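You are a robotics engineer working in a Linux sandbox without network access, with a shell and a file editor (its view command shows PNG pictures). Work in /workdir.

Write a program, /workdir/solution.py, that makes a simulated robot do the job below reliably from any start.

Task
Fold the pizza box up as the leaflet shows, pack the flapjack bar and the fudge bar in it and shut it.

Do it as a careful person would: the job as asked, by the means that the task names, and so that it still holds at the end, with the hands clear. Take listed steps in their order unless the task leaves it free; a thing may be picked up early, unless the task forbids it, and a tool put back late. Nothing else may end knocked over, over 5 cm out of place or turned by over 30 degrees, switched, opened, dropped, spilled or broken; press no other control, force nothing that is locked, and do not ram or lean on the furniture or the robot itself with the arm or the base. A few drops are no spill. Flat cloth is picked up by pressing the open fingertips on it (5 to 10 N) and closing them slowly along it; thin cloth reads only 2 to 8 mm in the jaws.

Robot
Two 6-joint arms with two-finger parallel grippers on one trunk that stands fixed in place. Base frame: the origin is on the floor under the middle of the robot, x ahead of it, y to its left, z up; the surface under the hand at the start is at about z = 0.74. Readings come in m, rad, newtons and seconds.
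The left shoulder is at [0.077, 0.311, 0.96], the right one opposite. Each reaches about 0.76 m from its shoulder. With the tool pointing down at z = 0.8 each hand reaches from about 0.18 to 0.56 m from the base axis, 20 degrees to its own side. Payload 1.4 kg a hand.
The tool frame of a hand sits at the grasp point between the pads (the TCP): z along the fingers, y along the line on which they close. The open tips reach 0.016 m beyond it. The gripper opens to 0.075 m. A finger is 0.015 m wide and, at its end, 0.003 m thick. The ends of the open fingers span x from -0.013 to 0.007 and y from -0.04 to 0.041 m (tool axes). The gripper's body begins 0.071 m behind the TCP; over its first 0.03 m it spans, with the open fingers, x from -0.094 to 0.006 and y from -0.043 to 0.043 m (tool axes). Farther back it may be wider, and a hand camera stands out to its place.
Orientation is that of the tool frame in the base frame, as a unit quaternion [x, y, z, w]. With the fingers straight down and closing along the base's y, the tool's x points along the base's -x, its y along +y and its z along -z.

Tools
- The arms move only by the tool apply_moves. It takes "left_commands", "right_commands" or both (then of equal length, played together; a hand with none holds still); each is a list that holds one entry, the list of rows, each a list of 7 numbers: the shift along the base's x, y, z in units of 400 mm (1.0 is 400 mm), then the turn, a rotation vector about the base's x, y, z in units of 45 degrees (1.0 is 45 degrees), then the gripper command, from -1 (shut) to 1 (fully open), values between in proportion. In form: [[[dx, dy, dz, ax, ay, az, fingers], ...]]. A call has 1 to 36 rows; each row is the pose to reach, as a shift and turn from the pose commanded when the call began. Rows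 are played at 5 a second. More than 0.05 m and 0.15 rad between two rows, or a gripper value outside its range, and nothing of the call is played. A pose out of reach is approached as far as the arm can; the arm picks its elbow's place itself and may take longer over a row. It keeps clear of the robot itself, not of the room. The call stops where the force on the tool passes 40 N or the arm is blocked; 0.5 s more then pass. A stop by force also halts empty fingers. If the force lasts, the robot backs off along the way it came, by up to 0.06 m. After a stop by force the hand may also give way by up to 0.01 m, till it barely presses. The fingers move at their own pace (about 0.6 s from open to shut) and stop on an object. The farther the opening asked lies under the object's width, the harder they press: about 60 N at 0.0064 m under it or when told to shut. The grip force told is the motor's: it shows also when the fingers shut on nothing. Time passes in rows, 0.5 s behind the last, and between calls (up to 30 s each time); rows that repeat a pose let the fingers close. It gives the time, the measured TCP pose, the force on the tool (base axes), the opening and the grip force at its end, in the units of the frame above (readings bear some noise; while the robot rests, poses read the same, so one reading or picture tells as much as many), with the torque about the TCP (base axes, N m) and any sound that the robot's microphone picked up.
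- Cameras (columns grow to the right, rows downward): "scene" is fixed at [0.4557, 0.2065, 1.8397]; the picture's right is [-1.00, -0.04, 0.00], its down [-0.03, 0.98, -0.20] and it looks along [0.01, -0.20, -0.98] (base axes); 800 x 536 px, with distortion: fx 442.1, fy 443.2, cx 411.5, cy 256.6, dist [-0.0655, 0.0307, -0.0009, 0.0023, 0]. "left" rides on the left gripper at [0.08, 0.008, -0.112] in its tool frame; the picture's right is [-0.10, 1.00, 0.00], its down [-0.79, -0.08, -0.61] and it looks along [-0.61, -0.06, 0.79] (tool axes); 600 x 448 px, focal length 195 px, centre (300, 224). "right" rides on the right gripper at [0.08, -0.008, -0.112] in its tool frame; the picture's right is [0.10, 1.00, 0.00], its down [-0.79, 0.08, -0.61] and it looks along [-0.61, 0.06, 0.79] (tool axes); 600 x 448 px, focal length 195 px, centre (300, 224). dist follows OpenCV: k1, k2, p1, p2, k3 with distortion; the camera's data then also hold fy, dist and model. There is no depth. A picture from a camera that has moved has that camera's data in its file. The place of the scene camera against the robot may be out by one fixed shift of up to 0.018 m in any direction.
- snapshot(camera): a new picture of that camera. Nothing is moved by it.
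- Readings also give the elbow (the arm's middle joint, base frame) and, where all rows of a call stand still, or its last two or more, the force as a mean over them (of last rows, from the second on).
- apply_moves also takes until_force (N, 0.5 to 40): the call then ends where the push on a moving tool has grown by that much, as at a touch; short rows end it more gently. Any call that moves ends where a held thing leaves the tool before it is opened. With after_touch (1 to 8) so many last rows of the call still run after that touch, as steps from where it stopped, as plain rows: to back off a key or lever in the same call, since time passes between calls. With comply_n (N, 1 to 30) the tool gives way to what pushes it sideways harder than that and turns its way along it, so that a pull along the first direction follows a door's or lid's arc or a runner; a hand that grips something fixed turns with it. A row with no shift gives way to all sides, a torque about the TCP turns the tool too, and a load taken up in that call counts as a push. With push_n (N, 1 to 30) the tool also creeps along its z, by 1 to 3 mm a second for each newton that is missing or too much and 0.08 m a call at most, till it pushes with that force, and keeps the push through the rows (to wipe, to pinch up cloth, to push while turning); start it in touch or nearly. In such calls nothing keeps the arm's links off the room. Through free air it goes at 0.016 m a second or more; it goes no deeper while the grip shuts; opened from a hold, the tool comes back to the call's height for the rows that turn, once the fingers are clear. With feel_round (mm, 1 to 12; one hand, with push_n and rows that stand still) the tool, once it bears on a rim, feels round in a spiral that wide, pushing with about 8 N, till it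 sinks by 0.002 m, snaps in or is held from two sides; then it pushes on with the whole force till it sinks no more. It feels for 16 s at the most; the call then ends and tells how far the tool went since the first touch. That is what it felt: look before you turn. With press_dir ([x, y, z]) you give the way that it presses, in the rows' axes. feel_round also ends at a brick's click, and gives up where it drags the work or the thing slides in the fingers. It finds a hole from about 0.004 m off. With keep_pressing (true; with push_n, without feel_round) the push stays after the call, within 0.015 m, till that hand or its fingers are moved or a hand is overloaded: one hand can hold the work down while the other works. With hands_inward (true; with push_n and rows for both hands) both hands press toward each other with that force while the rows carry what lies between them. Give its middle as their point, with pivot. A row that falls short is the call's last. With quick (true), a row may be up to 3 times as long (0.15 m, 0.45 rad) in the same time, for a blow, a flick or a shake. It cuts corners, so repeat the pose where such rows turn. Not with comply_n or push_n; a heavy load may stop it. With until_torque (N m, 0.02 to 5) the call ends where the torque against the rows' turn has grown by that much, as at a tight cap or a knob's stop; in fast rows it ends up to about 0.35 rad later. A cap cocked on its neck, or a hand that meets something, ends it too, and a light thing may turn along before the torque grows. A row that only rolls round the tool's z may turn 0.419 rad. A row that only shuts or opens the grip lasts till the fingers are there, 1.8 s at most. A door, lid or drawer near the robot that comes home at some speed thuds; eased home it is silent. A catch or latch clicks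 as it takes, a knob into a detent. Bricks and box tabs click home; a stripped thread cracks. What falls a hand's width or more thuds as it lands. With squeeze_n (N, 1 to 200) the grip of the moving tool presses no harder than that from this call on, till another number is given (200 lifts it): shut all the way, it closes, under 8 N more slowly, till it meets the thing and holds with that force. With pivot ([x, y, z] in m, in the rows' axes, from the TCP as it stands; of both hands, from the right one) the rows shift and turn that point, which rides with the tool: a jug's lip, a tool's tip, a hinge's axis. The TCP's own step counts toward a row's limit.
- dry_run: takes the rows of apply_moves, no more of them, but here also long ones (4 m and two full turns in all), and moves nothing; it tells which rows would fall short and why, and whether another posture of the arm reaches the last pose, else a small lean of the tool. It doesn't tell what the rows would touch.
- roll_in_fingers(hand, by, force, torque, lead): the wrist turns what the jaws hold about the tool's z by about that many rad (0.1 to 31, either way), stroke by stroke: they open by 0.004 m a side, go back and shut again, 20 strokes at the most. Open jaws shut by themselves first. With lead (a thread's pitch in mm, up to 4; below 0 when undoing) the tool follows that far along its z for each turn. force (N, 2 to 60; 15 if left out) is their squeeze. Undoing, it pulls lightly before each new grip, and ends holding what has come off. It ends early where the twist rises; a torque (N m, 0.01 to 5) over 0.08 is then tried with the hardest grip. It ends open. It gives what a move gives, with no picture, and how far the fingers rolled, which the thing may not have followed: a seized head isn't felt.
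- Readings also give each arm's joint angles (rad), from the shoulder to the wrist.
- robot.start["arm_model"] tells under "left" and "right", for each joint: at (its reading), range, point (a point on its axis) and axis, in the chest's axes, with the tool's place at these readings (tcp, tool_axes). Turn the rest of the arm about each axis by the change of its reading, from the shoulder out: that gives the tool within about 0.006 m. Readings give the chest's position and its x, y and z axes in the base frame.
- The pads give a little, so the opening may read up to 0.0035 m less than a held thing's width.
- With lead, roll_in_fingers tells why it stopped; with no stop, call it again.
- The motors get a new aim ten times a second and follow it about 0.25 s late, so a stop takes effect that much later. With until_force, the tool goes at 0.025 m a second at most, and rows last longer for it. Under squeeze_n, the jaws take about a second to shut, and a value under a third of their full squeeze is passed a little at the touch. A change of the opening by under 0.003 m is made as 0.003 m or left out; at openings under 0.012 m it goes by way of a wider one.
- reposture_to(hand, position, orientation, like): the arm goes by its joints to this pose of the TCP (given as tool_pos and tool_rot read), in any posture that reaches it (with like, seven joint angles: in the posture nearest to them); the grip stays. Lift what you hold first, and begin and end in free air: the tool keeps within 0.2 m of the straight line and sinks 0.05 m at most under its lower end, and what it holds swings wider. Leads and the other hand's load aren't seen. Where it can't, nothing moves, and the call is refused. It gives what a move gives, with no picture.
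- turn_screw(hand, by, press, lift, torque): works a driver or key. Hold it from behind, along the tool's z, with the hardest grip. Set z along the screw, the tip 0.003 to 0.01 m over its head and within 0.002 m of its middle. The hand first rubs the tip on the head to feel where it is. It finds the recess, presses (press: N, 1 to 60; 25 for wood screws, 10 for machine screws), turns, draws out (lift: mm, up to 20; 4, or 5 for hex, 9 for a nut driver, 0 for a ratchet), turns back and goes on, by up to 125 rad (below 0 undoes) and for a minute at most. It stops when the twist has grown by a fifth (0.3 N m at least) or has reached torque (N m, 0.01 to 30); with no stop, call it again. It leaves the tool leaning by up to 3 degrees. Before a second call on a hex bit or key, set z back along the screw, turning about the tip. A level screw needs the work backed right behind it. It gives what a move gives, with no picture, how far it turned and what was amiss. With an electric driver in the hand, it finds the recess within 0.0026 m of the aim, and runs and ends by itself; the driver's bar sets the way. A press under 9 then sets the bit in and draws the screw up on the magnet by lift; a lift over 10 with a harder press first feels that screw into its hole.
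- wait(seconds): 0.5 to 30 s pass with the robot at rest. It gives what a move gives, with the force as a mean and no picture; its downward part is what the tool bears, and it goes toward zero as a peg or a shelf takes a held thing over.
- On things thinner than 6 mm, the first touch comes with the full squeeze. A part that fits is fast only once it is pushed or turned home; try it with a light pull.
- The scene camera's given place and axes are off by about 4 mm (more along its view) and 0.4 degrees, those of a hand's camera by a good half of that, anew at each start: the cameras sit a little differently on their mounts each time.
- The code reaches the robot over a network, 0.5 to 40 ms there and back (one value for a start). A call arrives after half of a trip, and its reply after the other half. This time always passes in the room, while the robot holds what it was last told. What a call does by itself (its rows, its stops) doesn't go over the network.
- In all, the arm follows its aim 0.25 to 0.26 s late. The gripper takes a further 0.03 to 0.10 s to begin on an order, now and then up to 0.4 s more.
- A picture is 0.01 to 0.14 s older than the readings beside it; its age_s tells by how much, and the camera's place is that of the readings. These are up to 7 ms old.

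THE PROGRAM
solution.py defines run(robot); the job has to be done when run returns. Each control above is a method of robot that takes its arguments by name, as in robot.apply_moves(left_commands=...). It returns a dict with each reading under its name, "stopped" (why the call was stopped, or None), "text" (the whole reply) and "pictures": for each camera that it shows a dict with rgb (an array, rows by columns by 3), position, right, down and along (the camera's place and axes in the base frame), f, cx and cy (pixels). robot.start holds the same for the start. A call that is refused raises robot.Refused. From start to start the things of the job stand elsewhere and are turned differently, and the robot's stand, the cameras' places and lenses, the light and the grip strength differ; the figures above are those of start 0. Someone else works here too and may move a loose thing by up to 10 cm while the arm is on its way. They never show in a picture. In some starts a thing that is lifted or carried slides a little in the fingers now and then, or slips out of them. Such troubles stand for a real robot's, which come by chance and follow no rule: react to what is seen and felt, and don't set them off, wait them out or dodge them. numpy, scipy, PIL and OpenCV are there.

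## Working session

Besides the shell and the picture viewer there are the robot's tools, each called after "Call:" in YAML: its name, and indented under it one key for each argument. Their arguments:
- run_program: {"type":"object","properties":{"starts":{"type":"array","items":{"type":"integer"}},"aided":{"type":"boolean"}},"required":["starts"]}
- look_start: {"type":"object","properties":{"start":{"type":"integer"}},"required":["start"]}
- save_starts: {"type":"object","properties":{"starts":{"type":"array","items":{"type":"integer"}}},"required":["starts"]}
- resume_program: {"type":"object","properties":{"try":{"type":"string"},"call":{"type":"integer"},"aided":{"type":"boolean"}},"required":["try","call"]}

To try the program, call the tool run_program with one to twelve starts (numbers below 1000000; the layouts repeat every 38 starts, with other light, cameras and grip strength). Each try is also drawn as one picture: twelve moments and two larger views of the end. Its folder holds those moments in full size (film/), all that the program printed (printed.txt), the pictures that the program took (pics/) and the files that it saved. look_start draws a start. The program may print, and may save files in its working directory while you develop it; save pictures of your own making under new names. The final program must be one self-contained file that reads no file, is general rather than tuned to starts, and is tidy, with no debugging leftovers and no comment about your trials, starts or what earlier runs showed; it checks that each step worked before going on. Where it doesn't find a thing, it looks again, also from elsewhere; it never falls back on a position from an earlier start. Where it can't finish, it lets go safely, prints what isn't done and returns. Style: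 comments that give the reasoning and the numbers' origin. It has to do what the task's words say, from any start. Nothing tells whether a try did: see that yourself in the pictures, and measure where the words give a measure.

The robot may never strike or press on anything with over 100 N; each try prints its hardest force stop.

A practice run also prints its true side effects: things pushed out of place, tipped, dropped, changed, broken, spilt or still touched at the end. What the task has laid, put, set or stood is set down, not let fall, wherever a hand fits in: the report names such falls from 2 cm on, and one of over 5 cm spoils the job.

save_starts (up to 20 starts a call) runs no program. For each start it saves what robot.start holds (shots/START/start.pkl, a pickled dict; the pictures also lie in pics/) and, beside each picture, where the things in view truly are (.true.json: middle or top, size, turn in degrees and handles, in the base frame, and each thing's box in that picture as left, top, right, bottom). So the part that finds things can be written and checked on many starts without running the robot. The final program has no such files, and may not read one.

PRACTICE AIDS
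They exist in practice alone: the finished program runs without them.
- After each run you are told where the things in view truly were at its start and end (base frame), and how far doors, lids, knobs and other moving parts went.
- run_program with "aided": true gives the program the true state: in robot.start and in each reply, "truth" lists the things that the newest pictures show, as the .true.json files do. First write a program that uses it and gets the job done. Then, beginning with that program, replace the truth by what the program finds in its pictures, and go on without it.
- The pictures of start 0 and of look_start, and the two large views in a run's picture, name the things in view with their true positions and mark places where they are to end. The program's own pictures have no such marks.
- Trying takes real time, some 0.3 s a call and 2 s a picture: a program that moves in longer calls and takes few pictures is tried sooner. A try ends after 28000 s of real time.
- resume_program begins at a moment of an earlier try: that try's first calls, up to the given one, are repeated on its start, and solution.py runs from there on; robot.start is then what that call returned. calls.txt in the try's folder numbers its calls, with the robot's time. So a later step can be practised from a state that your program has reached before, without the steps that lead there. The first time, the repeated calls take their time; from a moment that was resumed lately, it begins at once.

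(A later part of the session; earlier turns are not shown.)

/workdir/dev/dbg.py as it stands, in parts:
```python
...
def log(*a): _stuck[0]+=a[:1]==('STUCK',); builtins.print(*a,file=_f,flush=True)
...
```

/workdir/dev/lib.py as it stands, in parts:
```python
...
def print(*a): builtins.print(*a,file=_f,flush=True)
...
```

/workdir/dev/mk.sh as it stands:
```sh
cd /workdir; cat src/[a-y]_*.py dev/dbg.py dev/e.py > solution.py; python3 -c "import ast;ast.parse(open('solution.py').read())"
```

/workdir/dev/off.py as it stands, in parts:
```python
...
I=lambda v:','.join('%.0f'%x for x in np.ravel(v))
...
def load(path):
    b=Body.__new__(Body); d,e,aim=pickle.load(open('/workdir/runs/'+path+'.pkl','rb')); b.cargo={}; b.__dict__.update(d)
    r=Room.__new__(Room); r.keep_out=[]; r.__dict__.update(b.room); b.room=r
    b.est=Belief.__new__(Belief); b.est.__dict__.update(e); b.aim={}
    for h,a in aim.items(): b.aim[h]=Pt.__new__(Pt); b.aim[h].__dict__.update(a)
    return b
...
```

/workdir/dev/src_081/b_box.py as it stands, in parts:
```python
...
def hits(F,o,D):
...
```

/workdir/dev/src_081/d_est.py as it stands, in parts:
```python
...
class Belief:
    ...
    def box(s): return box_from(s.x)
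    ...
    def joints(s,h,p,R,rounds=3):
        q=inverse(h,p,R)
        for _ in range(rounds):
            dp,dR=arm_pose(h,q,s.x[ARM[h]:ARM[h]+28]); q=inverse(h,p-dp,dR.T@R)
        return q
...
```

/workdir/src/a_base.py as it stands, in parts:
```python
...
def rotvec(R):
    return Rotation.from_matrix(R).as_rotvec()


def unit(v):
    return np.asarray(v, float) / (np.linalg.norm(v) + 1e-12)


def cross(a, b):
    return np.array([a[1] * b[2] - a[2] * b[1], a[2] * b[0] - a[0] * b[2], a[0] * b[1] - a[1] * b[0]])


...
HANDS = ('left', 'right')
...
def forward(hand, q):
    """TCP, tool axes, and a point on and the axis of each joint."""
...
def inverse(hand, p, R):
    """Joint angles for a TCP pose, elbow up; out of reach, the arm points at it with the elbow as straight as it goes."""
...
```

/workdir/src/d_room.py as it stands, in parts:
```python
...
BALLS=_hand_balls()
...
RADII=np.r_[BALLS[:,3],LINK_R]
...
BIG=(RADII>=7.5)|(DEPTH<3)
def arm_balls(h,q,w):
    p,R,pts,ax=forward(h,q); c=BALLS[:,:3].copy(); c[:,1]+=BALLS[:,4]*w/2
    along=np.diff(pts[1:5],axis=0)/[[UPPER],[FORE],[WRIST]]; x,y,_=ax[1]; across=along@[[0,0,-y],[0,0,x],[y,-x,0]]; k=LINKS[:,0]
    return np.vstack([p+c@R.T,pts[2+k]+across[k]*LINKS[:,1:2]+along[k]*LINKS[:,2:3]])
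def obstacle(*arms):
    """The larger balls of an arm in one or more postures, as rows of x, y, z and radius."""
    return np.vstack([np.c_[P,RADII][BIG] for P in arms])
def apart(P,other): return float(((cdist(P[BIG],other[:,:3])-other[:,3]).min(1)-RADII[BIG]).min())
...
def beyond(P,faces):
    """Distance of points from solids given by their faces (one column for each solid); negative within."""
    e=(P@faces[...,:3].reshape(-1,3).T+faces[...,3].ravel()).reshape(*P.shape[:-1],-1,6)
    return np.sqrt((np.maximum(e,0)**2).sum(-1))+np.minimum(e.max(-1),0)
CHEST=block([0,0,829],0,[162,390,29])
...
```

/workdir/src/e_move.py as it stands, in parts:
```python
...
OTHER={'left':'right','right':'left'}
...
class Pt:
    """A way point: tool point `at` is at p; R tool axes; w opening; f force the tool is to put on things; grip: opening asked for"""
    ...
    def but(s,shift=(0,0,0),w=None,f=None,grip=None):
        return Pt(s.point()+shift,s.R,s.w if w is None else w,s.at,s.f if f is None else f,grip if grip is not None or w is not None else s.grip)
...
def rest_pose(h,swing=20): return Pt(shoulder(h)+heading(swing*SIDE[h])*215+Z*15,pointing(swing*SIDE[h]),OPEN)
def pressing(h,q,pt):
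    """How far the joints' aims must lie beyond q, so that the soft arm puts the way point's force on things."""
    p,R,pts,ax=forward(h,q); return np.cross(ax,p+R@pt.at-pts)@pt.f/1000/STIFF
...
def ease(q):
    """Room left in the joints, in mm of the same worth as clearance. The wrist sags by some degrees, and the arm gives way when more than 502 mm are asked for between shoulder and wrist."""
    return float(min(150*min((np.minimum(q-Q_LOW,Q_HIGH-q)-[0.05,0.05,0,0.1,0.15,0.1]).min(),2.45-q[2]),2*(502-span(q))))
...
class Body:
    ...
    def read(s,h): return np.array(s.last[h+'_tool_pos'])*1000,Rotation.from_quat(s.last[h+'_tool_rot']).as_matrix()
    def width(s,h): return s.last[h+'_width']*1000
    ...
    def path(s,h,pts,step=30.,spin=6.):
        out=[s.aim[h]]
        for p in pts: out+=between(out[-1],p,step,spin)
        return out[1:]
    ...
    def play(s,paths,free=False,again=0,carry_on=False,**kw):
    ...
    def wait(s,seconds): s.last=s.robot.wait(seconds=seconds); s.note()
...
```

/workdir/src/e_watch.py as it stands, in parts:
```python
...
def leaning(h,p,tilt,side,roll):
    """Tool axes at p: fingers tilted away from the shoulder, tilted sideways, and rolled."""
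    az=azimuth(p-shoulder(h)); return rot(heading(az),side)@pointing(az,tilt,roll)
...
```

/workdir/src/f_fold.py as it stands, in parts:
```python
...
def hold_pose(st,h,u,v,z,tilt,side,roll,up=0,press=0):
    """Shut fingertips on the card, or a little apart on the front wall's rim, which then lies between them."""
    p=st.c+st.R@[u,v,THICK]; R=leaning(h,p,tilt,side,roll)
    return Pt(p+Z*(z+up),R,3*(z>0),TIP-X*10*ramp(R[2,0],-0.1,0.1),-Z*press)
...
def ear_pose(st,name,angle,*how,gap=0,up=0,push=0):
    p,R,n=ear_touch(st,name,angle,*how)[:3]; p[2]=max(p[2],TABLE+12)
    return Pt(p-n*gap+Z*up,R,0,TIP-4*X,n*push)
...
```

```bash
cd /workdir; cat > dev/t50.py <<'E'
exec(open('/workdir/dev/off.py').read())
def near(b,P,Q):
    D=cdist(P,Q)-RADII[:,None]-RADII[None]
    D[~BIG]=999; D[:,~BIG]=999
    out=[]
    for k in np.argsort(D.ravel())[:4]:
        i,j=np.unravel_index(k,D.shape); nm=lambda i:('L%d'%(i-len(BALLS)) if i>=len(BALLS) else I(BALLS[i,:4])); out.append('%s~%s:%.0f'%(nm(i),nm(j),D[i,j]))
    return '  '.join(out)
for ck,how,hold in((10,(-4,0,27,27,0.3,23),(124,35,0,21,-19,16)),(12,(-2,5,38,25,0.3,20),(120,32,0,23,-11,5)),(13,(-6,1,28,25,0.3,25),(125,46,0,30,-14,-11)),(14,(-3,5,35,12,0.3,23),(117,36,0,20,-14,20))):
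    b=load('091_start47/ck_%d'%ck); st=b.est.box()
    for tw in(0,0.25,0.49):
      hw=list(how); hw[4]=tw
      pr=ear_pose(st,'bear+',st.ang['bear+'],'right',*hw,gap=9,up=60); pl=hold_pose(st,'left',*hold,press=18)
      def asked(h,pt):
        m=b.est.joints(h,pt.tcp,pt.R,1); return arm_balls(h,m+pressing(h,m,pt),pt.w)
      print(ck,tw,I(pr.tcp),I(pl.tcp),near(b,asked('right',pr),asked('left',pl)))
E
python3 dev/t50.py; grep -h -B3 "other arm" runs/091_start4[12489]/out.txt runs/091_start5*/out.txt | cut -c1-150 | head -90
```

```text
10 0 230,-86,842 496,-35,758 L9~L3:16  L13~L3:16  L10~L3:20  L9~L4:25
10 0.25 230,-86,842 496,-35,758 L13~L3:18  L9~L3:23  L9~L4:25  L10~L3:26
10 0.49 231,-87,842 496,-35,758 L13~L3:25  L13~L5:32  L9~L4:33  L9~L3:36
12 0 232,-85,841 491,-36,759 L13~L3:23  L9~L3:24  L9~L4:27  L10~L3:28
12 0.25 231,-86,841 491,-36,759 L13~L3:26  L13~L6:27  L13~L5:28  L9~L4:31
12 0.49 231,-85,841 491,-36,759 L13~L6:22  L13~L5:26  L13~L3:32  L13~L7:35
13 0 231,-84,839 489,-24,758 L9~L3:16  L9~L5:20  L9~L4:24  L9~L6:28
13 0.25 232,-85,839 489,-24,758 L9~L5:17  L13~L7:23  L9~L4:24  L9~L3:24
13 0.49 232,-85,839 489,-24,758 L13~L7:12  L13~L8:22  L9~L5:23  L13~L6:23
14 0 232,-88,827 489,-37,758 L9~L3:22  L13~L3:25  L10~L3:27  L9~L4:30
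14 0.25 232,-88,827 489,-37,758 L13~L3:26  L9~L3:31  L9~L4:34  L10~L3:34
14 0.49 231,-87,827 489,-37,758 L13~L3:30  L13~L5:36  L13~L6:37  L9~L4:41
    30 r 77,-55,47 e -11,3,-8 F 0,0,28 w3/0 | TILT1
   !!  ['heard: click, click']
    loose l 90,42,23 e 1,-4,12 F -1,-1,0 w14/0 | top=88 inner=92
   !!  ['left OOR: row 3 (row 3: the arm would meet the other arm; short by 0.005 m and 0.0 rad)']
   !!  ['left OOR: row 1 (row 1: the arm would meet the other arm; short by 0.017 m and 0.017 rad)']
   !!  ['left OOR: row 1 (row 1: the arm would meet the other arm; short by 0.019 m and 0.017 rad)']
   !!  ['left OOR: row 1 (row 1: the arm would meet the other arm; short by 0.005 m and 0.0 rad)']
   !!  ['left OOR: row 1 (row 1: the arm would meet the other arm; short by 0.013 m and 0.0 rad)']
--
    hold r 15,-50,2 e -5,1,-1 F -2,1,18 w0/39 | 
  v23l  0.83/126  
    at50 l -122,64,19 e 0,6,-4 F 0,5,2 w0/39 | bear+=43
   !!  ['left OOR: row 10 (row 10: the arm would meet the other arm; short by 0.004 m and 0.035 rad)']
   !!  ['left OOR: row 1 (row 1: the arm would meet the other arm; short by 0.011 m and 0.087 rad)']
   !!  ['left OOR: row 1 (row 1: the arm would meet the other arm; short by 0.009 m and 0.07 rad)']
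   !!  ['left OOR: row 1 (row 1: the arm would meet the other arm; short by 0.013 m and 0.105 rad)']
    at160 l -56,49,25 e -8,-19,7 F -2,4,1 w0/39 | side+=78 bear+=134
   !!  ['left OOR: row 1 (row 1: the arm would meet the other arm; short by 0.015 m and 0.087 rad)']
   !!  ['left OOR: row 1 (row 1: the arm would meet the other arm; short by 0.018 m and 0.087 rad)']
   !!  ['left OOR: row 1 (row 1: the arm would meet the other arm; short by 0.018 m and 0.087 rad)']
   !!  ['left OOR: row 1 (row 1: the arm would meet the other arm; short by 0.019 m and 0.087 rad)']
   !!  ['left OOR: row 1 (row 1: the arm would meet the other arm; short by 0.02 m and 0.087 rad)']
    held l -55,49,25 e -12,-29,11 F -1,4,0 w0/40 | 
   !!  ['left OOR: row 1 (row 1: the arm would meet the other arm; short by 0.02 m and 0.105 rad)']
   !!  ['left OOR: row 1 (row 1: the arm would meet the other arm; short by 0.006 m and 0.035 rad)']
  v24l  0.96/163 bear+=80 
   !!  ['left OOR: row 21 (row 21: the arm would meet the other arm; short by 0.011 m and 0.017 rad)']
   !!  ['left OOR: row 1 (row 1: the arm would meet the other arm; short by 0.01 m and 0.017 rad)']
--
  v80l  0.91/106  ERR bear-:91~8
    at130 l -221,67,31 e 1,3,3 F 2,6,3 w34/1 | wing+=117
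    held l -221,54,18 e 2,2,4 F 2,5,6 w34/0 | wing+=150
   !!  ['left OOR: row 9 (row 9: the arm would meet the other arm; short by 0.015 m and 0.0 rad)']
--
    at130 l 23,63,30 e 3,-1,-3 F 2,6,2 w34/1 | side+=128
    8 l 24,57,24 e 8,0,-2 F 2,8,11 w34/2 | side+=140 fear+=-10 bear+=-10
    held l 24,56,23 e 8,-1,-3 F 1,8,9 w34/2 | fear+=-13 bear+=-13
   !!  ['left OOR: row 9 (row 9: the arm would meet the other arm; short by 0.004 m and 0.0 rad)']
   !!  ['left OOR: row 1 (row 1: the arm would meet the other arm; short by 0.017 m and 0.0 rad)']
--
  v68l  0.84/120  ERR top:12~3 inner:11~4
    at102 l 1,82,41 e 1,2,1 F 2,6,1 w34/1 | side+=92
    held l 1,82,41 e 1,2,2 F 3,5,1 w34/1 | 
   !!  ['left OOR: row 6 (row 6: the arm would meet the other arm; short by 0.008 m and 0.0 rad)']
--
    at130 l 15,71,32 e 3,7,-1 F 3,9,3 w34/0 | side+=118
    8 l 15,61,25 e 6,9,-1 F 1,8,5 w34/2 | side+=136 fear+=-3 bear+=-3
    held l 15,61,25 e 6,9,-1 F 1,8,6 w34/2 | 
   !!  ['left OOR: row 10 (row 10: the arm would meet the other arm; short by 0.005 m and 0.0 rad)']
--
    hold l -254,37,-2 e 1,11,-5 F 6,7,22 w0/39 | 
  v95r  0.81/73  
    at130 r -266,-70,22 e 1,-5,-5 F 2,-8,0 w34/0 | wing-=120
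   !!  ['right OOR: row 1 (row 1: the arm would meet the other arm; short by 0.004 m and 0.0 rad)']
   !!  ['right OOR: row 1 (row 1: the arm would meet the other arm; short by 0.004 m and 0.0 rad)']
--
    hold l 45,30,-2 e -1,8,-4 F 2,5,22 w0/43 | 
  v21r  0.77/112  
    at130 r -16,-65,30 e 1,-1,-3 F 1,-5,1 w34/1 | side-=125
   !!  ['right OOR: row 2 (row 2: the arm would meet the other arm; short by 0.012 m and 0.035 rad)']
   !!  ['right OOR: row 1 (row 1: the arm would meet the other arm; short by 0.024 m and 0.07 rad)']
   !!  ['right OOR: row 1 (row 1: the arm would meet the other arm; short by 0.024 m and 0.07 rad)']
--
#crease side+ 14:r,1,-25,0,-12 hold 85,-10,0,12,-24,-10 t223 cpu44
  v17l  0.72/140  
    hold l 85,-9,1 e -4,2,-1 F 0,3,20 w0/40 | 
   !!  ['right OOR: row 18 (row 18: the arm would meet the other arm; short by 0.005 m and 0.017 rad)']
--
    12 r -24,52,27 e 3,-6,1 F 1,4,8 w34/0 | side+=140 fear+=-10 bear+=-10
    16 r -24,50,25 e 3,-8,-1 F -1,5,14 w34/1 | side+=143 fear+=-17 bear+=-17
    held r -24,50,24 e 2,-8,-2 F 0,5,11 w34/0 | fear+=-22 bear+=-22
   !!  ['right OOR: row 11 (row 11: the arm would meet the other arm; short by 0.009 m and 0.0 rad)']
```

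```bash
cd /workdir; ls dev; grep -l dry_run dev/*.py; grep -rl "dry" runs/*/calls.txt | head; cat src/d_est.py
```

```text
bench.py
bound.pkl
brief.sh
call.py
chain.py
ck.py
dbg.py
dry.py
e.py
ed.py
fit.py
geo.py
last.sh
layouts.pkl
leaf.py
lib.py
map0.log
map0.pkl
map1.log
map1.pkl
maps.py
mk.sh
model.py
mont.py
off.py
pairs.pkl
pairs2.pkl
sh.sh
show.sh
solution_072.py
src_069
src_072
src_081
src_old
step.sh
sum.sh
t1.py
t10.py
t11.py
t12.py
t13.py
t14.py
t15.py
t16.py
t17.py
t18.py
t19.py
t2.py
t20.py
t21.py
t22.py
t23.py
t24.py
t25.py
t26.py
t27.py
t28.py
t29.py
t3.py
t30.py
t31.py
t31b.py
t32.py
t33.py
t34.py
t35.py
t4.py
t40.py
t41.py
t42.py
t43.py
t44.py
t45.py
t46.py
t47.py
t48.py
t5.py
t50.py
t6.py
t7.py
t8.py
t9.py
tile.py
tmpl.py
top.py
true.py
undef.py
runs/020_start2/calls.txt
runs/022_start2/calls.txt
runs/041_start26/calls.txt
runs/042_start26/calls.txt
runs/062_start26/calls.txt
runs/073_start26/calls.txt
runs/073_start9/calls.txt
runs/074_start26/calls.txt
ARM={'left':NB,'right':NB+28}; SCENE=NB+56
def arm_pose(h,q,e):
    p0,R0,pts,ax=forward(h,q); qq=q+e[:6]; qq[1:5]+=e[18:22]*weight_torque(pts,ax,R0)
    p,R,_,_=forward(h,qq); Rb=turn(e[15:18])
    return Rb@(p-pts[0])+pts[0]+e[12:15]+e[22:25]-p0,turn(e[25:28])@Rb@R@R0.T
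LOCAL=np.array([0.9]*3+[0.004]*3)
class Belief:
    def __init__(s,start):
        arm=np.r_[[0.004,0.008,0.008,0.05,0.04,0.04],[2]*3,[0.005]*3,[25,25,6],[0.008,0.012,0.003],[0.002,0.002,0.007,0.009],LOCAL]
        s.x=np.zeros(SCENE+6); s.x[2]=TABLE
        s.P=np.diag(np.r_[[30,30,0.2,0.001,0.001,0.1],[0.002]*len(HINGES),arm,arm,[10,10,10,0.007,0.007,0.007]]**2)
        s.free=np.ones(len(HINGES),bool); s.hue={c:25. for c in('left','right','scene')}
        for h in HANDS:
            o=ARM[h]; s.x[o+18:o+22]=[0.002,0.001,0.013,0.02]; s.x[o+16]=-0.012; s.x[o+1]=-0.008
            q=np.delete(start[h+'_joint angles'],2)
            s.update(lambda x:arm_pose(h,q,x[o:o+28])[0],range(o,o+28),np.zeros(3),[4,4,4])
    def jac(s,f,cols):
        y=f(s.x); H=np.zeros((len(y),len(s.x)))
        for i in cols:
            x=s.x.copy(); x[i]+=1e-4; H[:,i]=(f(x)-y)/1e-4
        return y,H
    def update(s,f,cols,value,sd):
        y,H=s.jac(f,cols); S=H@s.P@H.T+np.diag(np.square(sd)); K=s.P@H.T@np.linalg.inv(S)
        s.x=s.x+K@(value-y); s.P=s.P-K@S@K.T
    def box(s): return box_from(s.x)
    def loosen(s,place=0,yaw=0,creases=0):
        """Allow for a slide of the box and for a change in the creases that have been folded."""
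        i=np.r_[0,1,5,6:NB]; s.P[i,i]+=np.r_[place,place,np.radians(yaw),np.radians(creases)*s.free*(abs(s.x[6:NB])>0.05)]**2
    def locate(s,place,sd):
        for i,value,spread in((0,place[0],sd),(1,place[1],sd),(5,np.radians(place[2]),sd/150)): s.put(i,value,spread)
    def doubt(s,name): i=6+HINGES.index(name); return np.degrees(np.sqrt(s.P[i,i]))
    def put(s,i,value,sd): s.x[i]=value; s.P[i,:]=0; s.P[:,i]=0; s.P[i,i]=sd*sd
    def expect(s,name,deg,sd): s.put(6+HINGES.index(name),np.radians(deg),np.radians(sd))
    def fix(s,angles):
        for name,deg in angles.items(): s.expect(name,deg,0.7); s.free[HINGES.index(name)]=False
    def moved(s,h,amount):
        i=np.arange(ARM[h]+22,ARM[h]+28); k=np.exp(-amount)
        s.x[i]*=k; s.P[i,:]*=k; s.P[:,i]*=k; s.P[i,i]+=(1-k*k)*LOCAL**2
    def true(s,h,p,R,x=None):
        x=s.x if x is None else x
        dp,dR=arm_pose(h,inverse(h,p,R),x[ARM[h]:ARM[h]+28]); return p+dp,dR@R
    def joints(s,h,p,R,rounds=3):
        q=inverse(h,p,R)
        for _ in range(rounds):
            dp,dR=arm_pose(h,q,s.x[ARM[h]:ARM[h]+28]); q=inverse(h,p-dp,dR.T@R)
        return q
    def camera(s,name,pic,tool,x):
        p,R=cam_of(pic); p=p*1000
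        if name=='scene': return p+x[SCENE:SCENE+3],turn(x[SCENE+3:])@R
        tp,tR=s.true(name,*tool,x); o=ARM[name]; M=tR@turn(x[o+9:o+12])@tool[1].T
        return tp+tR@x[o+6:o+9]+M@(p-tool[0]),M@R
    def view(s,name,pic,tool):
        vw=View(pic,s.hue[name]); vw.name,vw.tool=name,tool; vw.p,vw.R=s.camera(name,pic,tool,s.x); return vw
    def see(s,vw,ranges=(20,14,9,6,4,3),tries=5):
        """Take in a picture. True: it fits. False: it shows that the box is not as believed. None: too little of the box shows."""
        name=vw.name; p0,R0=s.camera(name,vw.pic,vw.tool,s.x); pivot=p0 if name=='scene' else s.true(name,*vw.tool)[0]
        def f(x):
            p,R=s.camera(name,vw.pic,vw.tool,x); D=R@R0.T
            return np.r_[x[:NB],p+D@(pivot-p0)-pivot,(D[2,1]-D[1,2])/2,(D[0,2]-D[2,0])/2,(D[1,0]-D[0,1])/2]
        y0,H=s.jac(f,range(SCENE,SCENE+6) if name=='scene' else range(ARM[name],ARM[name]+28)); H[:NB,:NB]=np.eye(NB)
        C=H@s.P@H.T+np.diag(np.r_[np.zeros(NB),[0.2]*3,[0.0007]*3]**2)+np.eye(NB+6)*1e-12
        unsure=[i for i in range(6,NB) if C[i,i]>np.radians(3.5)**2]; spread={}
        def refine(y):
            y,Cp=fit(vw,y0,C,p0,R0,pivot,ranges[-2:],y)
            for i in unsure: y[i],spread[i]=scan(vw,y,i,y0[i],np.sqrt(C[i,i]))
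            return fit(vw,y0,C,p0,R0,pivot,ranges[-3:],y) if unsure else (y,Cp)
        y,Cp=refine(fit(vw,y0,C,p0,R0,pivot,ranges[:-2])[0])
        if vw.share<0.72:
            first=best=(vw.score,y); L=np.linalg.cholesky(C); dice=np.random.default_rng(0)
            for _ in range(tries):
                start=y0+L@dice.normal(size=len(y0)); start[6:NB]=first[1][6:NB]; y,_=fit(vw,y0,C,p0,R0,pivot,ranges,start)
                if vw.score>best[0]: best=(vw.score,y)
                if vw.share>0.75: break
            y,Cp=fit(vw,y0,C,p0,R0,pivot,ranges[-2:],best[1]) if best is first else refine(best[1])
        if vw.count<14 or vw.share<0.52: return False if vw.miss>16 else None
        K=s.P@H.T@np.linalg.inv(C); s.x=s.x+K@(y-y0); P=s.P-K@(C-Cp)@K.T; s.P=(P+P.T)/2
        for i in unsure:
            if spread[i]>np.radians(3.5): s.put(i,s.x[i],spread[i])
        return True
```

```bash
cd /workdir; grep -l "pairs2\|bound.pkl" dev/*.py; python3 -c "
import pickle,numpy as np
for f in('pairs','pairs2','bound'):
    d=pickle.load(open('dev/%s.pkl'%f,'rb')); print(f,type(d),len(d)); print(str(d[0] if not isinstance(d,dict) else list(d.items())[0])[:500])
"; ls runs/074_start26 runs/073_start9; tail -45 runs/074_start26/solution.py | cut -c1-260 | tail -32
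```

```text
dev/t18.py
dev/t19.py
dev/t24.py
dev/t31b.py
dev/t32.py
dev/t33.py
pairs <class 'list'> 3332
('right', array([ 0.56700663,  0.48478134,  1.73679829,  0.4878322 ,  1.49267959,
       -1.74237146]), np.int64(35), array([ 0.56644244,  1.1822663 ,  0.76926201,  1.28628845,  1.8764877 ,
       -0.48916466]), np.int64(0), True)
pairs2 <class 'list'> 791
('right', array([ 0.50196551,  0.71404183,  1.55089754,  0.63468162,  1.28810432,
       -0.2310263 ]), 0, array([ 0.56644244,  1.1822663 ,  0.76926201,  1.28628845,  1.8764877 ,
       -0.48916466]), 0, True)
bound <class 'tuple'> 3
[('left', array([345.60688483,  96.6249396 , 767.4694435 ]), array([[-0.5026628 , -0.75413458,  0.42262412],
       [-0.84639943,  0.32985805, -0.4180929 ],
       [ 0.17589235, -0.56786856, -0.80410645]]), (array([337.22398147,  23.90597016, 769.33931636]), array([[ 0.8110095 , -0.51284125,  0.28152699],
       [-0.53396307, -0.84550545, -0.00199253],
       [ 0.23905446, -0.14870906, -0.95955124]]))), ('right', array([ 441.28199636, -192.87403752,  793.3627789 ]), array([[-0.8573621 ,  0.51449
runs/073_start9:
calls.txt
film
film.png
out.txt
pics
printed.txt
probe.pkl
solution.py

runs/074_start26:
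calls.txt
film
film.png
out.txt
pics
printed.txt
probe.pkl
solution.py
    for h,a in aim.items(): b.aim[h]=Pt.__new__(Pt); b.aim[h].__dict__.update(a)
    return b
def resume(robot,run,n):
    'run: folder name'
    global survey
    import glob
    b=load(robot,'/workdir/runs/%s/ck_%d.pkl'%(run,n)); survey=lambda b:None; _n[0]=n-1; return b
def tbar(name):
    t=tdict(_shot[0]).get(name+' bar'); return 'true '+I([*np.array(t['centre'])*1000,t['yaw'],t.get('tilt',0)]) if t else ''
def run(robot):
    b=Body(robot); rng=np.random.default_rng(int(b.read('left')[0][0]*1000)); out=[]; t0=time.time()
    def rand(h,p): return Pt(p,leaning(h,p,rng.uniform(-25,45),rng.uniform(-35,35),rng.uniform(-105,105)),0)
    def balls(h,pt): return arm_balls(h,inverse(h,pt.tcp,pt.R),pt.w)
    def ok(h,pt): q=inverse(h,pt.tcp,pt.R); return ease(q,0)>5 and (beyond(balls(h,pt),CHEST[None])[:,0]-RADII).min()>20
    def row(h,pt): return [*((pt.tcp-b.cmd[h][0])/400).tolist(),*(rotvec(pt.R@b.cmd[h][1].T)/(np.pi/4)).tolist(),float(2*pt.w/75-1)]
    b.play({h:b.path(h,[b.aim[h].but(w=0)]) for h in HANDS}); b.wait(2); log(b.width('left'),b.width('right'))
    while time.time()-t0<150:
        h=HANDS[rng.integers(2)]; g=OTHER[h]
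        a=rand(g,np.array([rng.uniform(300,540),rng.uniform(-170,170),rng.uniform(750,800)]))
        if not ok(g,a): continue
        z=rand(h,a.point()+[rng.uniform(-130,130),rng.uniform(-60,60),rng.choice([rng.uniform(0,50),rng.uniform(0,180)])])
        d=unit(unit((rest_pose(h).tcp-z.tcp)*[1,1,0])+rng.normal(size=3)*[0.4,0.4,0]); O=obstacle(balls(g,a))
        s=next((s for s in range(0,300,5) if apart(balls(h,z.but(d*s)),O)>75),None)
        if not s: continue
        pts=[z.but(d*k) for k in np.arange(s,s-33*4,-4)]
        if not all(ok(h,p) for p in pts[::4]): continue
        rows={h+'_commands':[[row(h,rest_pose(h)),row(h,rest_pose(h))]+[row(h,p) for p in pts]],g+'_commands':[[row(g,rest_pose(g))]+[row(g,a)]*34]}
        try: r=robot.dry_run(**rows)
        except robot.Refused as e: log('refused',str(e)[:200]); continue
        out.append((h,(a.tcp,a.R,a.w),[(p.tcp,p.R,p.w) for p in pts],r['text']))
        if len(out)<4: log(r['text'][:900])
    pickle.dump(out,open('probe.pkl','wb')); log(len(out))
```

```bash
cd /workdir; cat dev/t32.py dev/t33.py | cut -c1-260; head -5 runs/074_start26/out.txt | cut -c1-700; ls runs/*/probe.pkl
```

```text
exec(open('/workdir/dev/off.py').read())
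D=pickle.load(open('/workdir/dev/pairs.pkl','rb')); n1=len(D); D+=pickle.load(open('/workdir/dev/pairs2.pkl','rb')); mode=sys.argv[1]
def links(h,q):
    p,R,pts,ax=forward(h,q); side=ax[1]; out=[]
    for a,b in((1,2),(2,3),(3,4)):
        z=unit(pts[b]-pts[a]); out.append((np.array([cross(side,z),side,z]).T,pts[b]))
    x0=-SIDE[h]*ax[4]; out.append((np.array([x0,cross(R[:,2],x0),R[:,2]]).T,pts[4])); out.append((R,p)); return out
S=[(0,0,0,z,45,0) for z in(0,-66)]+[(1,0,0,z,34,0) for z in(-200,-150,-100,-60,-25)]+[(1,0,y,0,34,0) for y in(-15,15)]+[(2,0,0,-37,30,0)]+[(2,x,y,0,28,0) for x,y in((0,0),(-35,0),(-67,-10),(-67,10),(-80,0))]+[(3,0,0,20,28,0)]
S+=[(4,-44,0,z,28,0) for z in(-100,-130)]+[(4,x,y,-74,16,0) for x in(-80,-45,-10) for y in(-34,34)]+[(4,-84,y,-66,8,0) for y in(-44,44)]+[(4,80,0,-118,20,0),(4,45,0,-124,10,0)]
S+=[(4,x,s*r,z,r,s) for s in(1,-1) for x,z,r in((0,14,4),(-10,-15,7),(-30,-35,9),(-65,-45,10),(-86,-57,12),(-6,-57,12))]
S=np.array(S,float); K=len(S); li=S[:,0].astype(int); N=len(D); hit=np.array([d[-1] for d in D])
Rs=np.zeros((2,N,5,3,3)); ts=np.zeros((2,N,5,3)); W=np.zeros((2,N))
for n,(h,q,w,q2,w2,_) in enumerate(D):
    for a,(hh,qq,ww) in enumerate(((h,q,w),(OTHER[h],q2,w2))):
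        for l,(R,t) in enumerate(links(hh,qq)): Rs[a,n,l]=R; ts[a,n,l]=t
        W[a,n]=0 if mode=='real' and n>=n1 else 75
x=S[:,1:5].copy(); x[:,3]+=3; x0=x.copy()
def gaps(x,T=0):
    c=np.repeat(np.repeat(x[None,None,:,:3],2,0),N,1); c[...,1]+=S[:,5]*W[:,:,None]/2
    P=np.einsum('ankij,ankj->anki',Rs[:,:,li],c)+ts[:,:,li]; d=P[0][:,:,None]-P[1][:,None]; L=np.linalg.norm(d,axis=-1); G=L-x[:,3][:,None]-x[:,3]
    m=G.min((1,2))
    if not T: return m
    w=np.exp(-(G-m[:,None,None])/T); w/=w.sum((1,2),keepdims=True); u=d/L[...,None]*w[...,None]
    J=np.zeros((N,K,4)); J[...,:3]=np.einsum('nkij,nki->nkj',Rs[0][:,li],u.sum(2))-np.einsum('nkij,nki->nkj',Rs[1][:,li],u.sum(1)); J[...,3]=-w.sum(2)-w.sum(1)
    return m,J.reshape(N,-1)
for it in range(60):
    m,J=gaps(x,max(4-it*0.1,0.5)); act=hit|(m<0); w=act/(1+(m/max(15-it*0.3,5))**2)**0.5
    A=J.T@(J*w[:,None])+np.eye(K*4)*(0.03+2); x+=np.linalg.solve(A,-J.T@(w*m)-0.03*(x-x0).ravel()).reshape(K,4)
m=gaps(x); print(mode,np.percentile(m[hit],[0,1,5,25,50,75,90,95,99,100]).round(),(m[~hit]<-5).mean())
print('shut',np.percentile(m[n1:][hit[n1:]],[0,1,5,25,50,75,90,95,99,100]).round())
use=abs(gaps(x,0.5)[1].reshape(N,K,4)[hit][...,3]).sum(0)
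if len(sys.argv)>2:
    for s,v,u in zip(S,x,use): print(int(s[0]),I(v),int(s[5]),'n%.0f'%u,end=' | ')
exec(open('/workdir/dev/off.py').read())
lab=np.array([('f%d'%DEPTH[i] if FINGER[i] else 'b%d,%d,%d'%tuple(BALLS[i,:3]) if i<len(BALLS) else 'L%d'%(i-len(BALLS))) for i in range(len(RADII))])[BIG]
res=[]
for f,W in(('pairs',75),('pairs2',0)):
  for h,q,w,q2,w2,hit in pickle.load(open('/workdir/dev/%s.pkl'%f,'rb')):
    if not hit: continue
    A,B=arm_balls(h,q,W)[BIG],arm_balls(OTHER[h],q2,W)[BIG]; G=cdist(A,B)-RADII[BIG][:,None]-RADII[BIG]; i,j=np.unravel_index(G.argmin(),G.shape); res.append((round(G.min()),str(lab[i]),str(lab[j])))
res.sort(); print(Counter(x for r in res if r[0]>10 for x in r[1:]).most_common(6)); print(Counter(x for r in res if r[0]<-12 for x in r[1:]).most_common(6))
for ck in('072_start9/ck_21','072_start9/ck_23','072_start26/ck_20','072_start26/ck_21'):
    b=load(ck); t=time.process_time(); print([fmt(plan_roll(b,b.est.box())) for _ in range(3)],time.process_time()-t)
0.0 0.0
right hand would fall short: row 25, 26, 27, 28, 29, 30, 31, 32, 33, 34, 35 (row 25: the arm would meet the other arm; short by 0.004 m and 0.0 rad; another posture of the arm reaches the last pose)
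every row is in reach
left hand would fall short: row 22, 23, 24, 25, 26, 27, 28, 29, 30, 31, 32, 33, 34, 35 (row 22: the arm would meet the other arm; short by 0.004 m and 0.0 rad; another posture of the arm reaches the last pose)
791
runs/073_start26/probe.pkl
runs/073_start9/probe.pkl
runs/074_start26/probe.pkl
```

```bash
cd /workdir; cat > dev/e.py <<'E'
def run(robot):
    b=Body(robot); rng=np.random.default_rng(int(b.read('left')[0][0]*1000)); out=[]; t0=time.time(); nb=len(BALLS)
    def rand(h,p): return Pt(p,leaning(h,p,rng.uniform(-25,45),rng.uniform(-35,35),rng.uniform(-105,105)),0)
    def balls(h,pt): return arm_balls(h,inverse(h,pt.tcp,pt.R),pt.w)
    def ok(h,pt): q=inverse(h,pt.tcp,pt.R); return ease(q)>3 and (beyond(balls(h,pt),CHEST[None])[:,0]-RADII).min()>20
    def row(h,pt): return [*((pt.tcp-b.cmd[h][0])/400).tolist(),*(rotvec(pt.R@b.cmd[h][1].T)/(np.pi/4)).tolist(),float(2*pt.w/75-1)]
    b.play({h:b.path(h,[b.aim[h].but(w=0)]) for h in HANDS}); b.wait(2); log(b.width('left'),b.width('right'))
    while time.time()-t0<420:
        h=HANDS[rng.integers(2)]; g=OTHER[h]
        a=rand(g,np.array([rng.uniform(220,560),rng.uniform(-220,220),rng.uniform(750,850)]))
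        if not ok(g,a): continue
        z=rand(h,np.array([rng.uniform(200,560),rng.uniform(-220,220),rng.uniform(750,900)]))
        O=obstacle(balls(g,a))
        if not(ok(h,z) and -30<apart(balls(h,z),O)<40): continue
        d=unit(unit((rest_pose(h).tcp-z.tcp)*[1,1,0])+rng.normal(size=3)*[0.4,0.4,0.1])
        s=next((s for s in range(0,300,5) if apart(balls(h,z.but(d*s)),O)>70),None)
        if not s: continue
        pts=[z.but(d*k) for k in np.arange(s,s-33*4.5,-4.5)]
        k=next((p for p in pts if apart(balls(h,p),O)<5),None)
        if k is None or not all(ok(h,p) for p in pts[::4]): continue
        A,B=balls(h,k),balls(g,a); G=cdist(A,B)-RADII[:,None]-RADII; i,j=np.unravel_index(G.argmin(),G.shape)
        if max(i,j)<nb or min(i,j)<nb and rng.uniform()<0.6: continue
        rows={h+'_commands':[[row(h,rest_pose(h)),row(h,rest_pose(h))]+[row(h,p) for p in pts]],g+'_commands':[[row(g,rest_pose(g))]+[row(g,a)]*34]}
        try: r=robot.dry_run(**rows)
        except robot.Refused as e: log('refused',str(e)[:200]); continue
        out.append((h,(a.tcp,a.R,a.w),[(p.tcp,p.R,p.w) for p in pts],r['text']))
        if len(out)<4: log(r['text'][:900])
    pickle.dump(out,open('probe.pkl','wb')); log(len(out))
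E
sh dev/mk.sh; cat dev/t31b.py | cut -c1-250
```

```text
exec(open('/workdir/dev/off.py').read())
D=[]; n=0
for f in glob.glob('/workdir/runs/074_*/probe.pkl'):
    for h,a,pts,text in pickle.load(open(f,'rb')):
        n+=1; g=OTHER[h]; m=re.search(h+r' hand would fall short: row (\d+).*?\(row \d+: ([^;]*); short by ([\d.]+)',text)
        if (g+' hand') in text: continue
        if m and ('other arm' not in m.group(2) or int(m.group(1))<4): continue
        k=int(m.group(1))-3 if m else 32
        p=pts[k][0]+(unit(pts[0][0]-pts[-1][0])*float(m.group(3))*1000 if m else 0)
        D.append((h,inverse(h,p,pts[k][1]),pts[k][2],inverse(g,*a[:2]),a[2],bool(m)))
pickle.dump(D,open('/workdir/dev/pairs2.pkl','wb'))
print(n,len(D),sum(d[-1] for d in D))
lab=np.array([('f%d'%DEPTH[i] if FINGER[i] else 'b%d,%d,%d'%tuple(BALLS[i,:3]) if i<len(BALLS) else 'L%d'%(i-len(BALLS))) for i in range(len(RADII))])[BIG]
res=[]
for h,q,w,q2,w2,hit in D:
    if not hit: continue
    A,B=arm_balls(h,q,w)[BIG],arm_balls(OTHER[h],q2,w2)[BIG]; G=cdist(A,B)-RADII[BIG][:,None]-RADII[BIG]; i,j=np.unravel_index(G.argmin(),G.shape); res.append((G.min(),lab[i],lab[j]))
g=np.array([r[0] for r in res]); print(np.percentile(g,[0,1,5,25,50,75,90,95,99,100]))
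from collections import defaultdict
S=defaultdict(list)
for x,a,b in res: S[a].append(x); S[b].append(x)
for k,v in sorted(S.items()):
    if len(v)>25: print(k,len(v),np.percentile(v,[5,50,95,100]).round())
```

Call:
run_program:
  starts: [26]
  aided: true

```text
start 26: the program ran to its end; ended at 156 s after 1227 calls; force stops 0; side effects: none; picture: runs/092_start26/film.png
truly, at the start (base frame, m): pizza box middle [0.404, -0.175, 0.741], turned 175.0 degrees; flapjack bar middle [0.431, 0.183, 0.748], turned 121.0 degrees; pizza box inside top [0.404, -0.176, 0.743], turned 175.0 degrees; fudge bar middle [0.575, 0.191, 0.748], turned 79.0 degrees; pizza box right side middle [0.292, -0.164, 0.741], turned to -0.0 degrees (shut 90.0, open 0.0); pizza box right front ear middle [0.303, -0.047, 0.741], turned to -0.0 degrees (shut 90.0, open 0.0); pizza box right back ear middle [0.281, -0.281, 0.741], turned to 0.0 degrees (shut 90.0, open 0.0); pizza box front wall middle [0.416, -0.057, 0.741], turned to -0.0 degrees (shut 90.0, open 0.0); pizza box wall top middle [0.419, -0.027, 0.741], turned to -0.0 degrees (shut 90.0, open 0.0); pizza box back wall middle [0.393, -0.292, 0.741], turned to -0.0 degrees (shut 90.0, open 0.0); pizza box inner wall middle [0.421, 0.002, 0.741], turned to -0.0 degrees (shut 90.0, open 0.0); pizza box left side middle [0.517, -0.185, 0.741], turned to 0.0 degrees (shut 90.0, open 0.0); pizza box left front ear middle [0.528, -0.068, 0.741], turned to -0.0 degrees (shut 90.0, open 0.0); pizza box right lid wing middle [0.28, -0.399, 0.741], turned to 0.0 degrees (shut 90.0, open 0.0); pizza box left back ear middle [0.506, -0.302, 0.741], turned to 0.0 degrees (shut 90.0, open 0.0); pizza box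 lid middle [0.382, -0.405, 0.741], turned to 0.0 degrees (shut 90.0, open 0.0)
truly, at the end (base frame, m): pizza box middle [0.404, -0.175, 0.741], turned 175.0 degrees; flapjack bar middle [0.431, 0.183, 0.748], turned 121.0 degrees; pizza box inside top [0.404, -0.176, 0.743], turned 175.0 degrees; fudge bar middle [0.575, 0.191, 0.748], turned 79.0 degrees; pizza box right side middle [0.292, -0.164, 0.741], turned to -0.0 degrees (shut 90.0, open 0.0); pizza box right front ear middle [0.303, -0.047, 0.741], turned to -0.0 degrees (shut 90.0, open 0.0); pizza box right back ear middle [0.281, -0.281, 0.741], turned to 0.0 degrees (shut 90.0, open 0.0); pizza box front wall middle [0.416, -0.057, 0.741], turned to -0.0 degrees (shut 90.0, open 0.0); pizza box wall top middle [0.419, -0.027, 0.741], turned to -0.0 degrees (shut 90.0, open 0.0); pizza box back wall middle [0.393, -0.292, 0.741], turned to -0.0 degrees (shut 90.0, open 0.0); pizza box inner wall middle [0.421, 0.002, 0.741], turned to -0.0 degrees (shut 90.0, open 0.0); pizza box left side middle [0.517, -0.185, 0.741], turned to 0.0 degrees (shut 90.0, open 0.0); pizza box left front ear middle [0.528, -0.068, 0.741], turned to -0.0 degrees (shut 90.0, open 0.0); pizza box right lid wing middle [0.28, -0.399, 0.741], turned to 0.0 degrees (shut 90.0, open 0.0); pizza box left back ear middle [0.506, -0.302, 0.741], turned to 0.0 degrees (shut 90.0, open 0.0); pizza box lid middle [0.382, -0.405, 0.741], turned to 0.0 degrees (shut 90.0, open 0.0)
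truly, parts that move: pizza box right side turns from 90 (shut) to 0 (open) degrees: -0 at the start, -0 to -0 on the way, -0 at the end; pizza box right front ear turns from 90 (shut) to 0 (open) degrees: -0 at the start, -0 to -0 on the way, -0 at the end; pizza box right back ear turns from 90 (shut) to 0 (open) degrees: 0 at the start, 0 to 0 on the way, 0 at the end; pizza box front wall turns from 90 (shut) to 0 (open) degrees: -0 at the start, -0 to -0 on the way, -0 at the end; pizza box wall top turns from 90 (shut) to 0 (open) degrees: -0 at the start, -0 to -0 on the way, -0 at the end; pizza box back wall turns from 90 (shut) to 0 (open) degrees: -0 at the start, -0 to -0 on the way, -0 at the end; pizza box inner wall turns from 90 (shut) to 0 (open) degrees: -0 at the start, -0 to -0 on the way, -0 at the end; pizza box left side turns from 90 (shut) to 0 (open) degrees: 0 at the start, 0 to 0 on the way, 0 at the end
```

```bash
cd /workdir; sed -e 's/074_\*/092_*/; s/pairs2/pairs3/; s/len(v)>25/len(v)>8/' dev/t31b.py > dev/t51.py; cat >> dev/t51.py <<'E'
S=defaultdict(list)
for x,a,b in res: S[tuple(sorted((str(a),str(b))))].append(x)
for k,v in sorted(S.items()):
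    if max(v)>14 and len(v)>3: print(k,len(v),np.percentile(v,[5,50,95,100]).round())
E
python3 dev/t51.py
```

```text
1225 1224 1128
[-22.6 -15.5  -9.8  -3.8  -0.8   2.1   5.2   7.8  23.9  33. ]
L1 13 [-8. -3.  3.  6.]
L10 183 [-9. -0.  6.  9.]
L11 38 [-8. -1.  4.  7.]
L12 38 [-15.  -3.   6.   7.]
L13 512 [-7. -1.  7. 32.]
L14 718 [-9. -1.  7. 28.]
L2 25 [-6.  1.  9.  9.]
L3 60 [-2.  8. 26. 32.]
L6 29 [-3.  4. 24. 28.]
L7 26 [-5. -0.  4.  5.]
L8 68 [-5. -1.  5.  8.]
L9 230 [-6.  0.  7. 33.]
b-10,-28,-74 13 [-4.  1.  4.  5.]
b-10,28,-74 20 [-8. -2.  3.  5.]
b-57,-28,-74 12 [-6. -4.  1.  1.]
b-80,-28,-74 36 [-7.  0.  6. 18.]
b-80,28,-74 26 [-7.  2.  7. 32.]
b86,0,-121 97 [-16. -10.   1.  14.]
f71 44 [-6.  0.  6.  7.]
('L13', 'L3') 30 [-4.  3. 27. 32.]
('L13', 'L6') 15 [-4.  6. 20. 24.]
('L14', 'L3') 20 [ 0. 14. 22. 25.]
('L14', 'L6') 12 [-1.  3. 26. 28.]
('L14', 'b-80,-28,-74') 22 [-6. -0.  4. 18.]
('L3', 'L9') 8 [-1.  5. 18. 22.]
('L9', 'b86,0,-121') 6 [-10.   0.  12.  14.]
```

```bash
cd /workdir; cat > dev/t52.py <<'E'
exec(open('/workdir/dev/off.py').read())
D=[d for f in('pairs','pairs2','pairs3') for d in pickle.load(open('/workdir/dev/%s.pkl'%f,'rb'))]; nb=len(BALLS)
def links(h,q):
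    p,R,pts,ax=forward(h,q); side=ax[1]; out=[]
    for a,b in((1,2),(2,3),(3,4)):
        z=unit(pts[b]-pts[a]); out.append((np.array([cross(side,z),side,z]).T,pts[b]))
    return out
for n,(h,q,w,q2,w2,hit) in enumerate(D):
    if not hit: continue
    if n<3332: w=w2=75
    A,B=arm_balls(h,q,w),arm_balls(OTHER[h],q2,w2); G=cdist(A,B)-RADII[:,None]-RADII; i,j=np.unravel_index(G.argmin(),G.shape)
    if G.min()>13 and max(i,j)>=nb:
        if j in range(nb,nb+8): h,q,q2,A,B,i,j=OTHER[h],q2,q,B,A,j,i
        R,t=links(h,q)[1]; L=(B-t)@R
        # the other arm's surface nearest to the forearm's axis
        d=np.hypot(L[:,0],L[:,1])-RADII+np.maximum(abs(L[:,2]+150)-110,0); k=d.argmin()
        print(n,h[0],'%.0f'%G.min(),'L%d'%(i-nb),'L%d'%(j-nb),I(L[j]),RADII[j],'|','L%d'%(k-nb),I(L[k]),RADII[k],'q3 %.2f'%q[2])
E
python3 dev/t52.py
```

```text
172 r 17 L3 L14 11,96,-213 31.0 | L14 11,96,-213 31.0 q3 1.27
388 l 34 L4 L14 -54,-108,-187 31.0 | L-24 33,-61,-143 8.0 q3 1.08
811 l 33 L3 L13 -28,-114,-203 32.0 | L14 -0,-113,-196 31.0 q3 1.02
822 r 29 L4 L14 -61,113,-217 31.0 | L-24 26,62,-154 8.0 q3 0.93
857 l 22 L-24 L9 113,154,154 48.0 | L5 -34,30,163 40.0 q3 1.86
1383 r 36 L5 L14 -36,105,-172 31.0 | L-23 45,65,-107 8.0 q3 1.14
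1772 r 20 L-21 L8 113,-76,205 37.0 | L5 33,37,194 40.0 q3 1.85
1863 r 23 L3 L14 -25,111,-224 31.0 | L14 -25,111,-224 31.0 q3 0.94
2112 r 19 L6 L14 -44,82,-140 31.0 | L14 -44,82,-140 31.0 q3 1.83
2192 l 27 L3 L13 -18,-108,-212 32.0 | L14 1,-99,-193 31.0 q3 1.89
2280 l 37 L5 L13 -23,-105,-174 32.0 | L14 2,-102,-160 31.0 q3 1.29
2681 l 34 L5 L14 -37,-104,-181 31.0 | L14 -37,-104,-181 31.0 q3 1.32
2868 l 17 L6 L14 -8,-76,-147 31.0 | L-23 42,-28,-71 8.0 q3 1.61
3098 l 32 L3 L13 -18,-112,-201 32.0 | L13 -18,-112,-201 32.0 q3 1.15
3207 r 36 L4 L14 -46,108,-185 31.0 | L-24 50,69,-189 8.0 q3 1.26
3266 l 31 L7 L-23 -3,-69,-89 8.0 | L-23 -3,-69,-89 8.0 q3 1.03
3300 r 16 L6 L14 6,69,-148 31.0 | L14 6,69,-148 31.0 q3 1.64
3361 l 16 L3 L14 -10,-105,-224 31.0 | L14 -10,-105,-224 31.0 q3 0.78
3546 r 16 L3 L13 43,45,-173 32.0 | L13 43,45,-173 32.0 q3 1.08
3556 l 26 L6 L14 -22,-89,-146 31.0 | L14 -22,-89,-146 31.0 q3 1.42
3625 r 31 L5 L13 -21,96,-163 32.0 | L14 6,94,-155 31.0 q3 0.88
3734 r 33 L3 L13 -24,105,-187 32.0 | L14 4,103,-183 31.0 q3 1.04
3847 r 21 L3 L9 68,67,-179 48.0 | L9 68,67,-179 48.0 q3 1.38
3887 r 32 L6 L14 -18,94,-155 31.0 | L14 -18,94,-155 31.0 q3 1.50
3924 r 19 L3 L13 -1,100,-209 32.0 | L14 22,91,-196 31.0 q3 1.40
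4105 l 29 L3 L13 -0,-98,-183 32.0 | L14 26,-91,-177 31.0 q3 0.95
4163 l 28 L6 L14 -16,-90,-157 31.0 | L14 -16,-90,-157 31.0 q3 0.96
4171 l 25 L5 L14 -2,-81,-166 31.0 | L14 -2,-81,-166 31.0 q3 1.18
4211 r 16 L3 L14 11,90,-198 31.0 | L14 11,90,-198 31.0 q3 0.75
4467 r 18 L3 L13 6,95,-206 32.0 | L14 29,82,-196 31.0 q3 1.48
4479 l 16 L5 L13 14,-60,-169 32.0 | L13 14,-60,-169 32.0 q3 1.73
4523 l 21 L6 L14 -15,-82,-146 31.0 | L14 -15,-82,-146 31.0 q3 0.91
4529 l 22 L3 L13 -2,-105,-210 32.0 | L13 -2,-105,-210 32.0 q3 1.18
4614 r 20 L3 L14 35,68,-183 31.0 | L14 35,68,-183 31.0 q3 1.68
4627 l 19 L3 L14 -2,-97,-202 31.0 | L14 -2,-97,-202 31.0 q3 1.10
4638 r 25 L5 L13 -2,82,-166 32.0 | L13 -2,82,-166 32.0 q3 1.58
4656 r 14 L-1 L9 94,-164,50 48.0 | L5 -78,-77,42 40.0 q3 1.73
4661 l 22 L3 L9 7,-117,-202 48.0 | L13 77,-59,-189 32.0 q3 1.51
4663 l 18 L-20 L14 81,-65,105 31.0 | L13 57,-76,95 32.0 q3 1.66
4723 r 18 L6 L13 1,74,-156 32.0 | L14 25,64,-146 31.0 q3 1.25
4730 l 25 L3 L14 -15,-102,-194 31.0 | L14 -15,-102,-194 31.0 q3 0.75
4732 r 19 L6 L14 23,58,-154 31.0 | L14 23,58,-154 31.0 q3 0.95
4780 l 21 L3 L14 -3,-103,-208 31.0 | L14 -3,-103,-208 31.0 q3 1.01
4824 l 33 L5 L9 4,-106,-162 48.0 | L13 63,-37,-147 32.0 q3 1.24
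4854 l 32 L3 L13 -8,-97,-182 32.0 | L14 13,-85,-168 31.0 q3 1.60
4856 l 17 L3 L13 9,-96,-204 32.0 | L13 9,-96,-204 32.0 q3 0.83
4859 r 18 L3 L14 -6,98,-206 31.0 | L14 -6,98,-206 31.0 q3 1.04
4897 r 24 L6 L13 -7,84,-157 32.0 | L13 -7,84,-157 32.0 q3 1.04
4970 r 25 L3 L13 7,92,-188 32.0 | L14 28,85,-171 31.0 q3 1.58
4977 l 24 L3 L13 9,-86,-184 32.0 | L14 25,-73,-165 31.0 q3 1.85
4991 l 18 L6 L14 23,-58,-146 31.0 | L14 23,-58,-146 31.0 q3 1.43
4995 l 15 L3 L14 -5,-101,-217 31.0 | L14 -5,-101,-217 31.0 q3 0.82
5015 l 20 L3 L14 -3,-102,-211 31.0 | L14 -3,-102,-211 31.0 q3 1.04
5030 r 29 L5 L13 -12,92,-165 32.0 | L14 13,79,-164 31.0 q3 0.93
5047 r 23 L6 L14 0,80,-148 31.0 | L14 0,80,-148 31.0 q3 1.05
5106 l 32 L3 L-18 49,-73,-203 15.0 | L-24 57,-53,-195 8.0 q3 0.91
5138 r 28 L3 L13 -6,106,-195 32.0 | L14 21,102,-194 31.0 q3 0.95
5145 r 16 L3 L14 6,94,-211 31.0 | L14 6,94,-211 31.0 q3 1.69
5277 l 19 L3 L13 -6,-102,-209 32.0 | L14 19,-94,-201 31.0 q3 0.99
5344 l 18 L3 L14 30,-74,-189 31.0 | L14 30,-74,-189 31.0 q3 1.49
```

```bash
cd /workdir; cat > dev/t53.py <<'E'
exec(open('/workdir/dev/off.py').read())
from scipy.optimize import minimize
D=[d for f in('pairs','pairs2','pairs3') for d in pickle.load(open('/workdir/dev/%s.pkl'%f,'rb'))]; nb=len(BALLS)
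def links(h,q):
    p,R,pts,ax=forward(h,q); side=ax[1]; z=unit(pts[3]-pts[2]); return np.array([cross(side,z),side,z]).T,pts[3]
G0=[];L=[];hits=[]
for n,(h,q,w,q2,w2,hit) in enumerate(D):
    if n<3332: w=w2=75
    A,B=arm_balls(h,q,w),arm_balls(OTHER[h],q2,w2); G0.append((cdist(A[BIG],B[BIG])-RADII[BIG][:,None]-RADII[BIG]).min()); hits.append(hit)
    R,t=links(h,q); R2,t2=links(OTHER[h],q2); L.append(np.r_[(B[BIG]-t)@R,(A[BIG]-t2)@R2])
G0=np.array(G0);L=np.array(L);hits=np.array(hits); r=np.r_[RADII[BIG],RADII[BIG]]; L[...,1]=abs(L[...,1])
keep=(np.linalg.norm(L-[-30,30,-180],axis=2)-r).min(1)<110; G0,L,hits=G0[keep],L[keep],hits[keep]; print(keep.sum())
def gap(x): return np.minimum(G0,np.min([(np.linalg.norm(L-v[:3],axis=2)-r).min(1)-v[3] for v in x.reshape(-1,4)],0))
def cost(x):
    g=gap(x); return (np.where(g>0,2*hits,1)*g**2).sum()
for x0 in([-35,35,-185,42],[-35,35,-185,42,-20,20,-150,30]):
    x=minimize(cost,np.array(x0,float),method='Powell').x; print(x.round(),np.percentile(gap(x)[hits],[0,1,5,50,95,99,100]),np.percentile(G0[hits],[0,1,5,50,95,99,100]))
E
python3 dev/t53.py
```

```text
877
[ -44.   37. -211.   47.] [-26.6 -20.8 -10.9  -0.5   4.8   7.2  14.8] [-26.6 -20.8 -10.9   0.6  22.7  33.   36.6]
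[ -44.   37. -211.   47. -150.  -38. -163.   30.] [-26.6 -20.8 -10.9  -0.5   4.8   7.2  14.7] [-26.6 -20.8 -10.9   0.6  22.7  33.   36.6]
```

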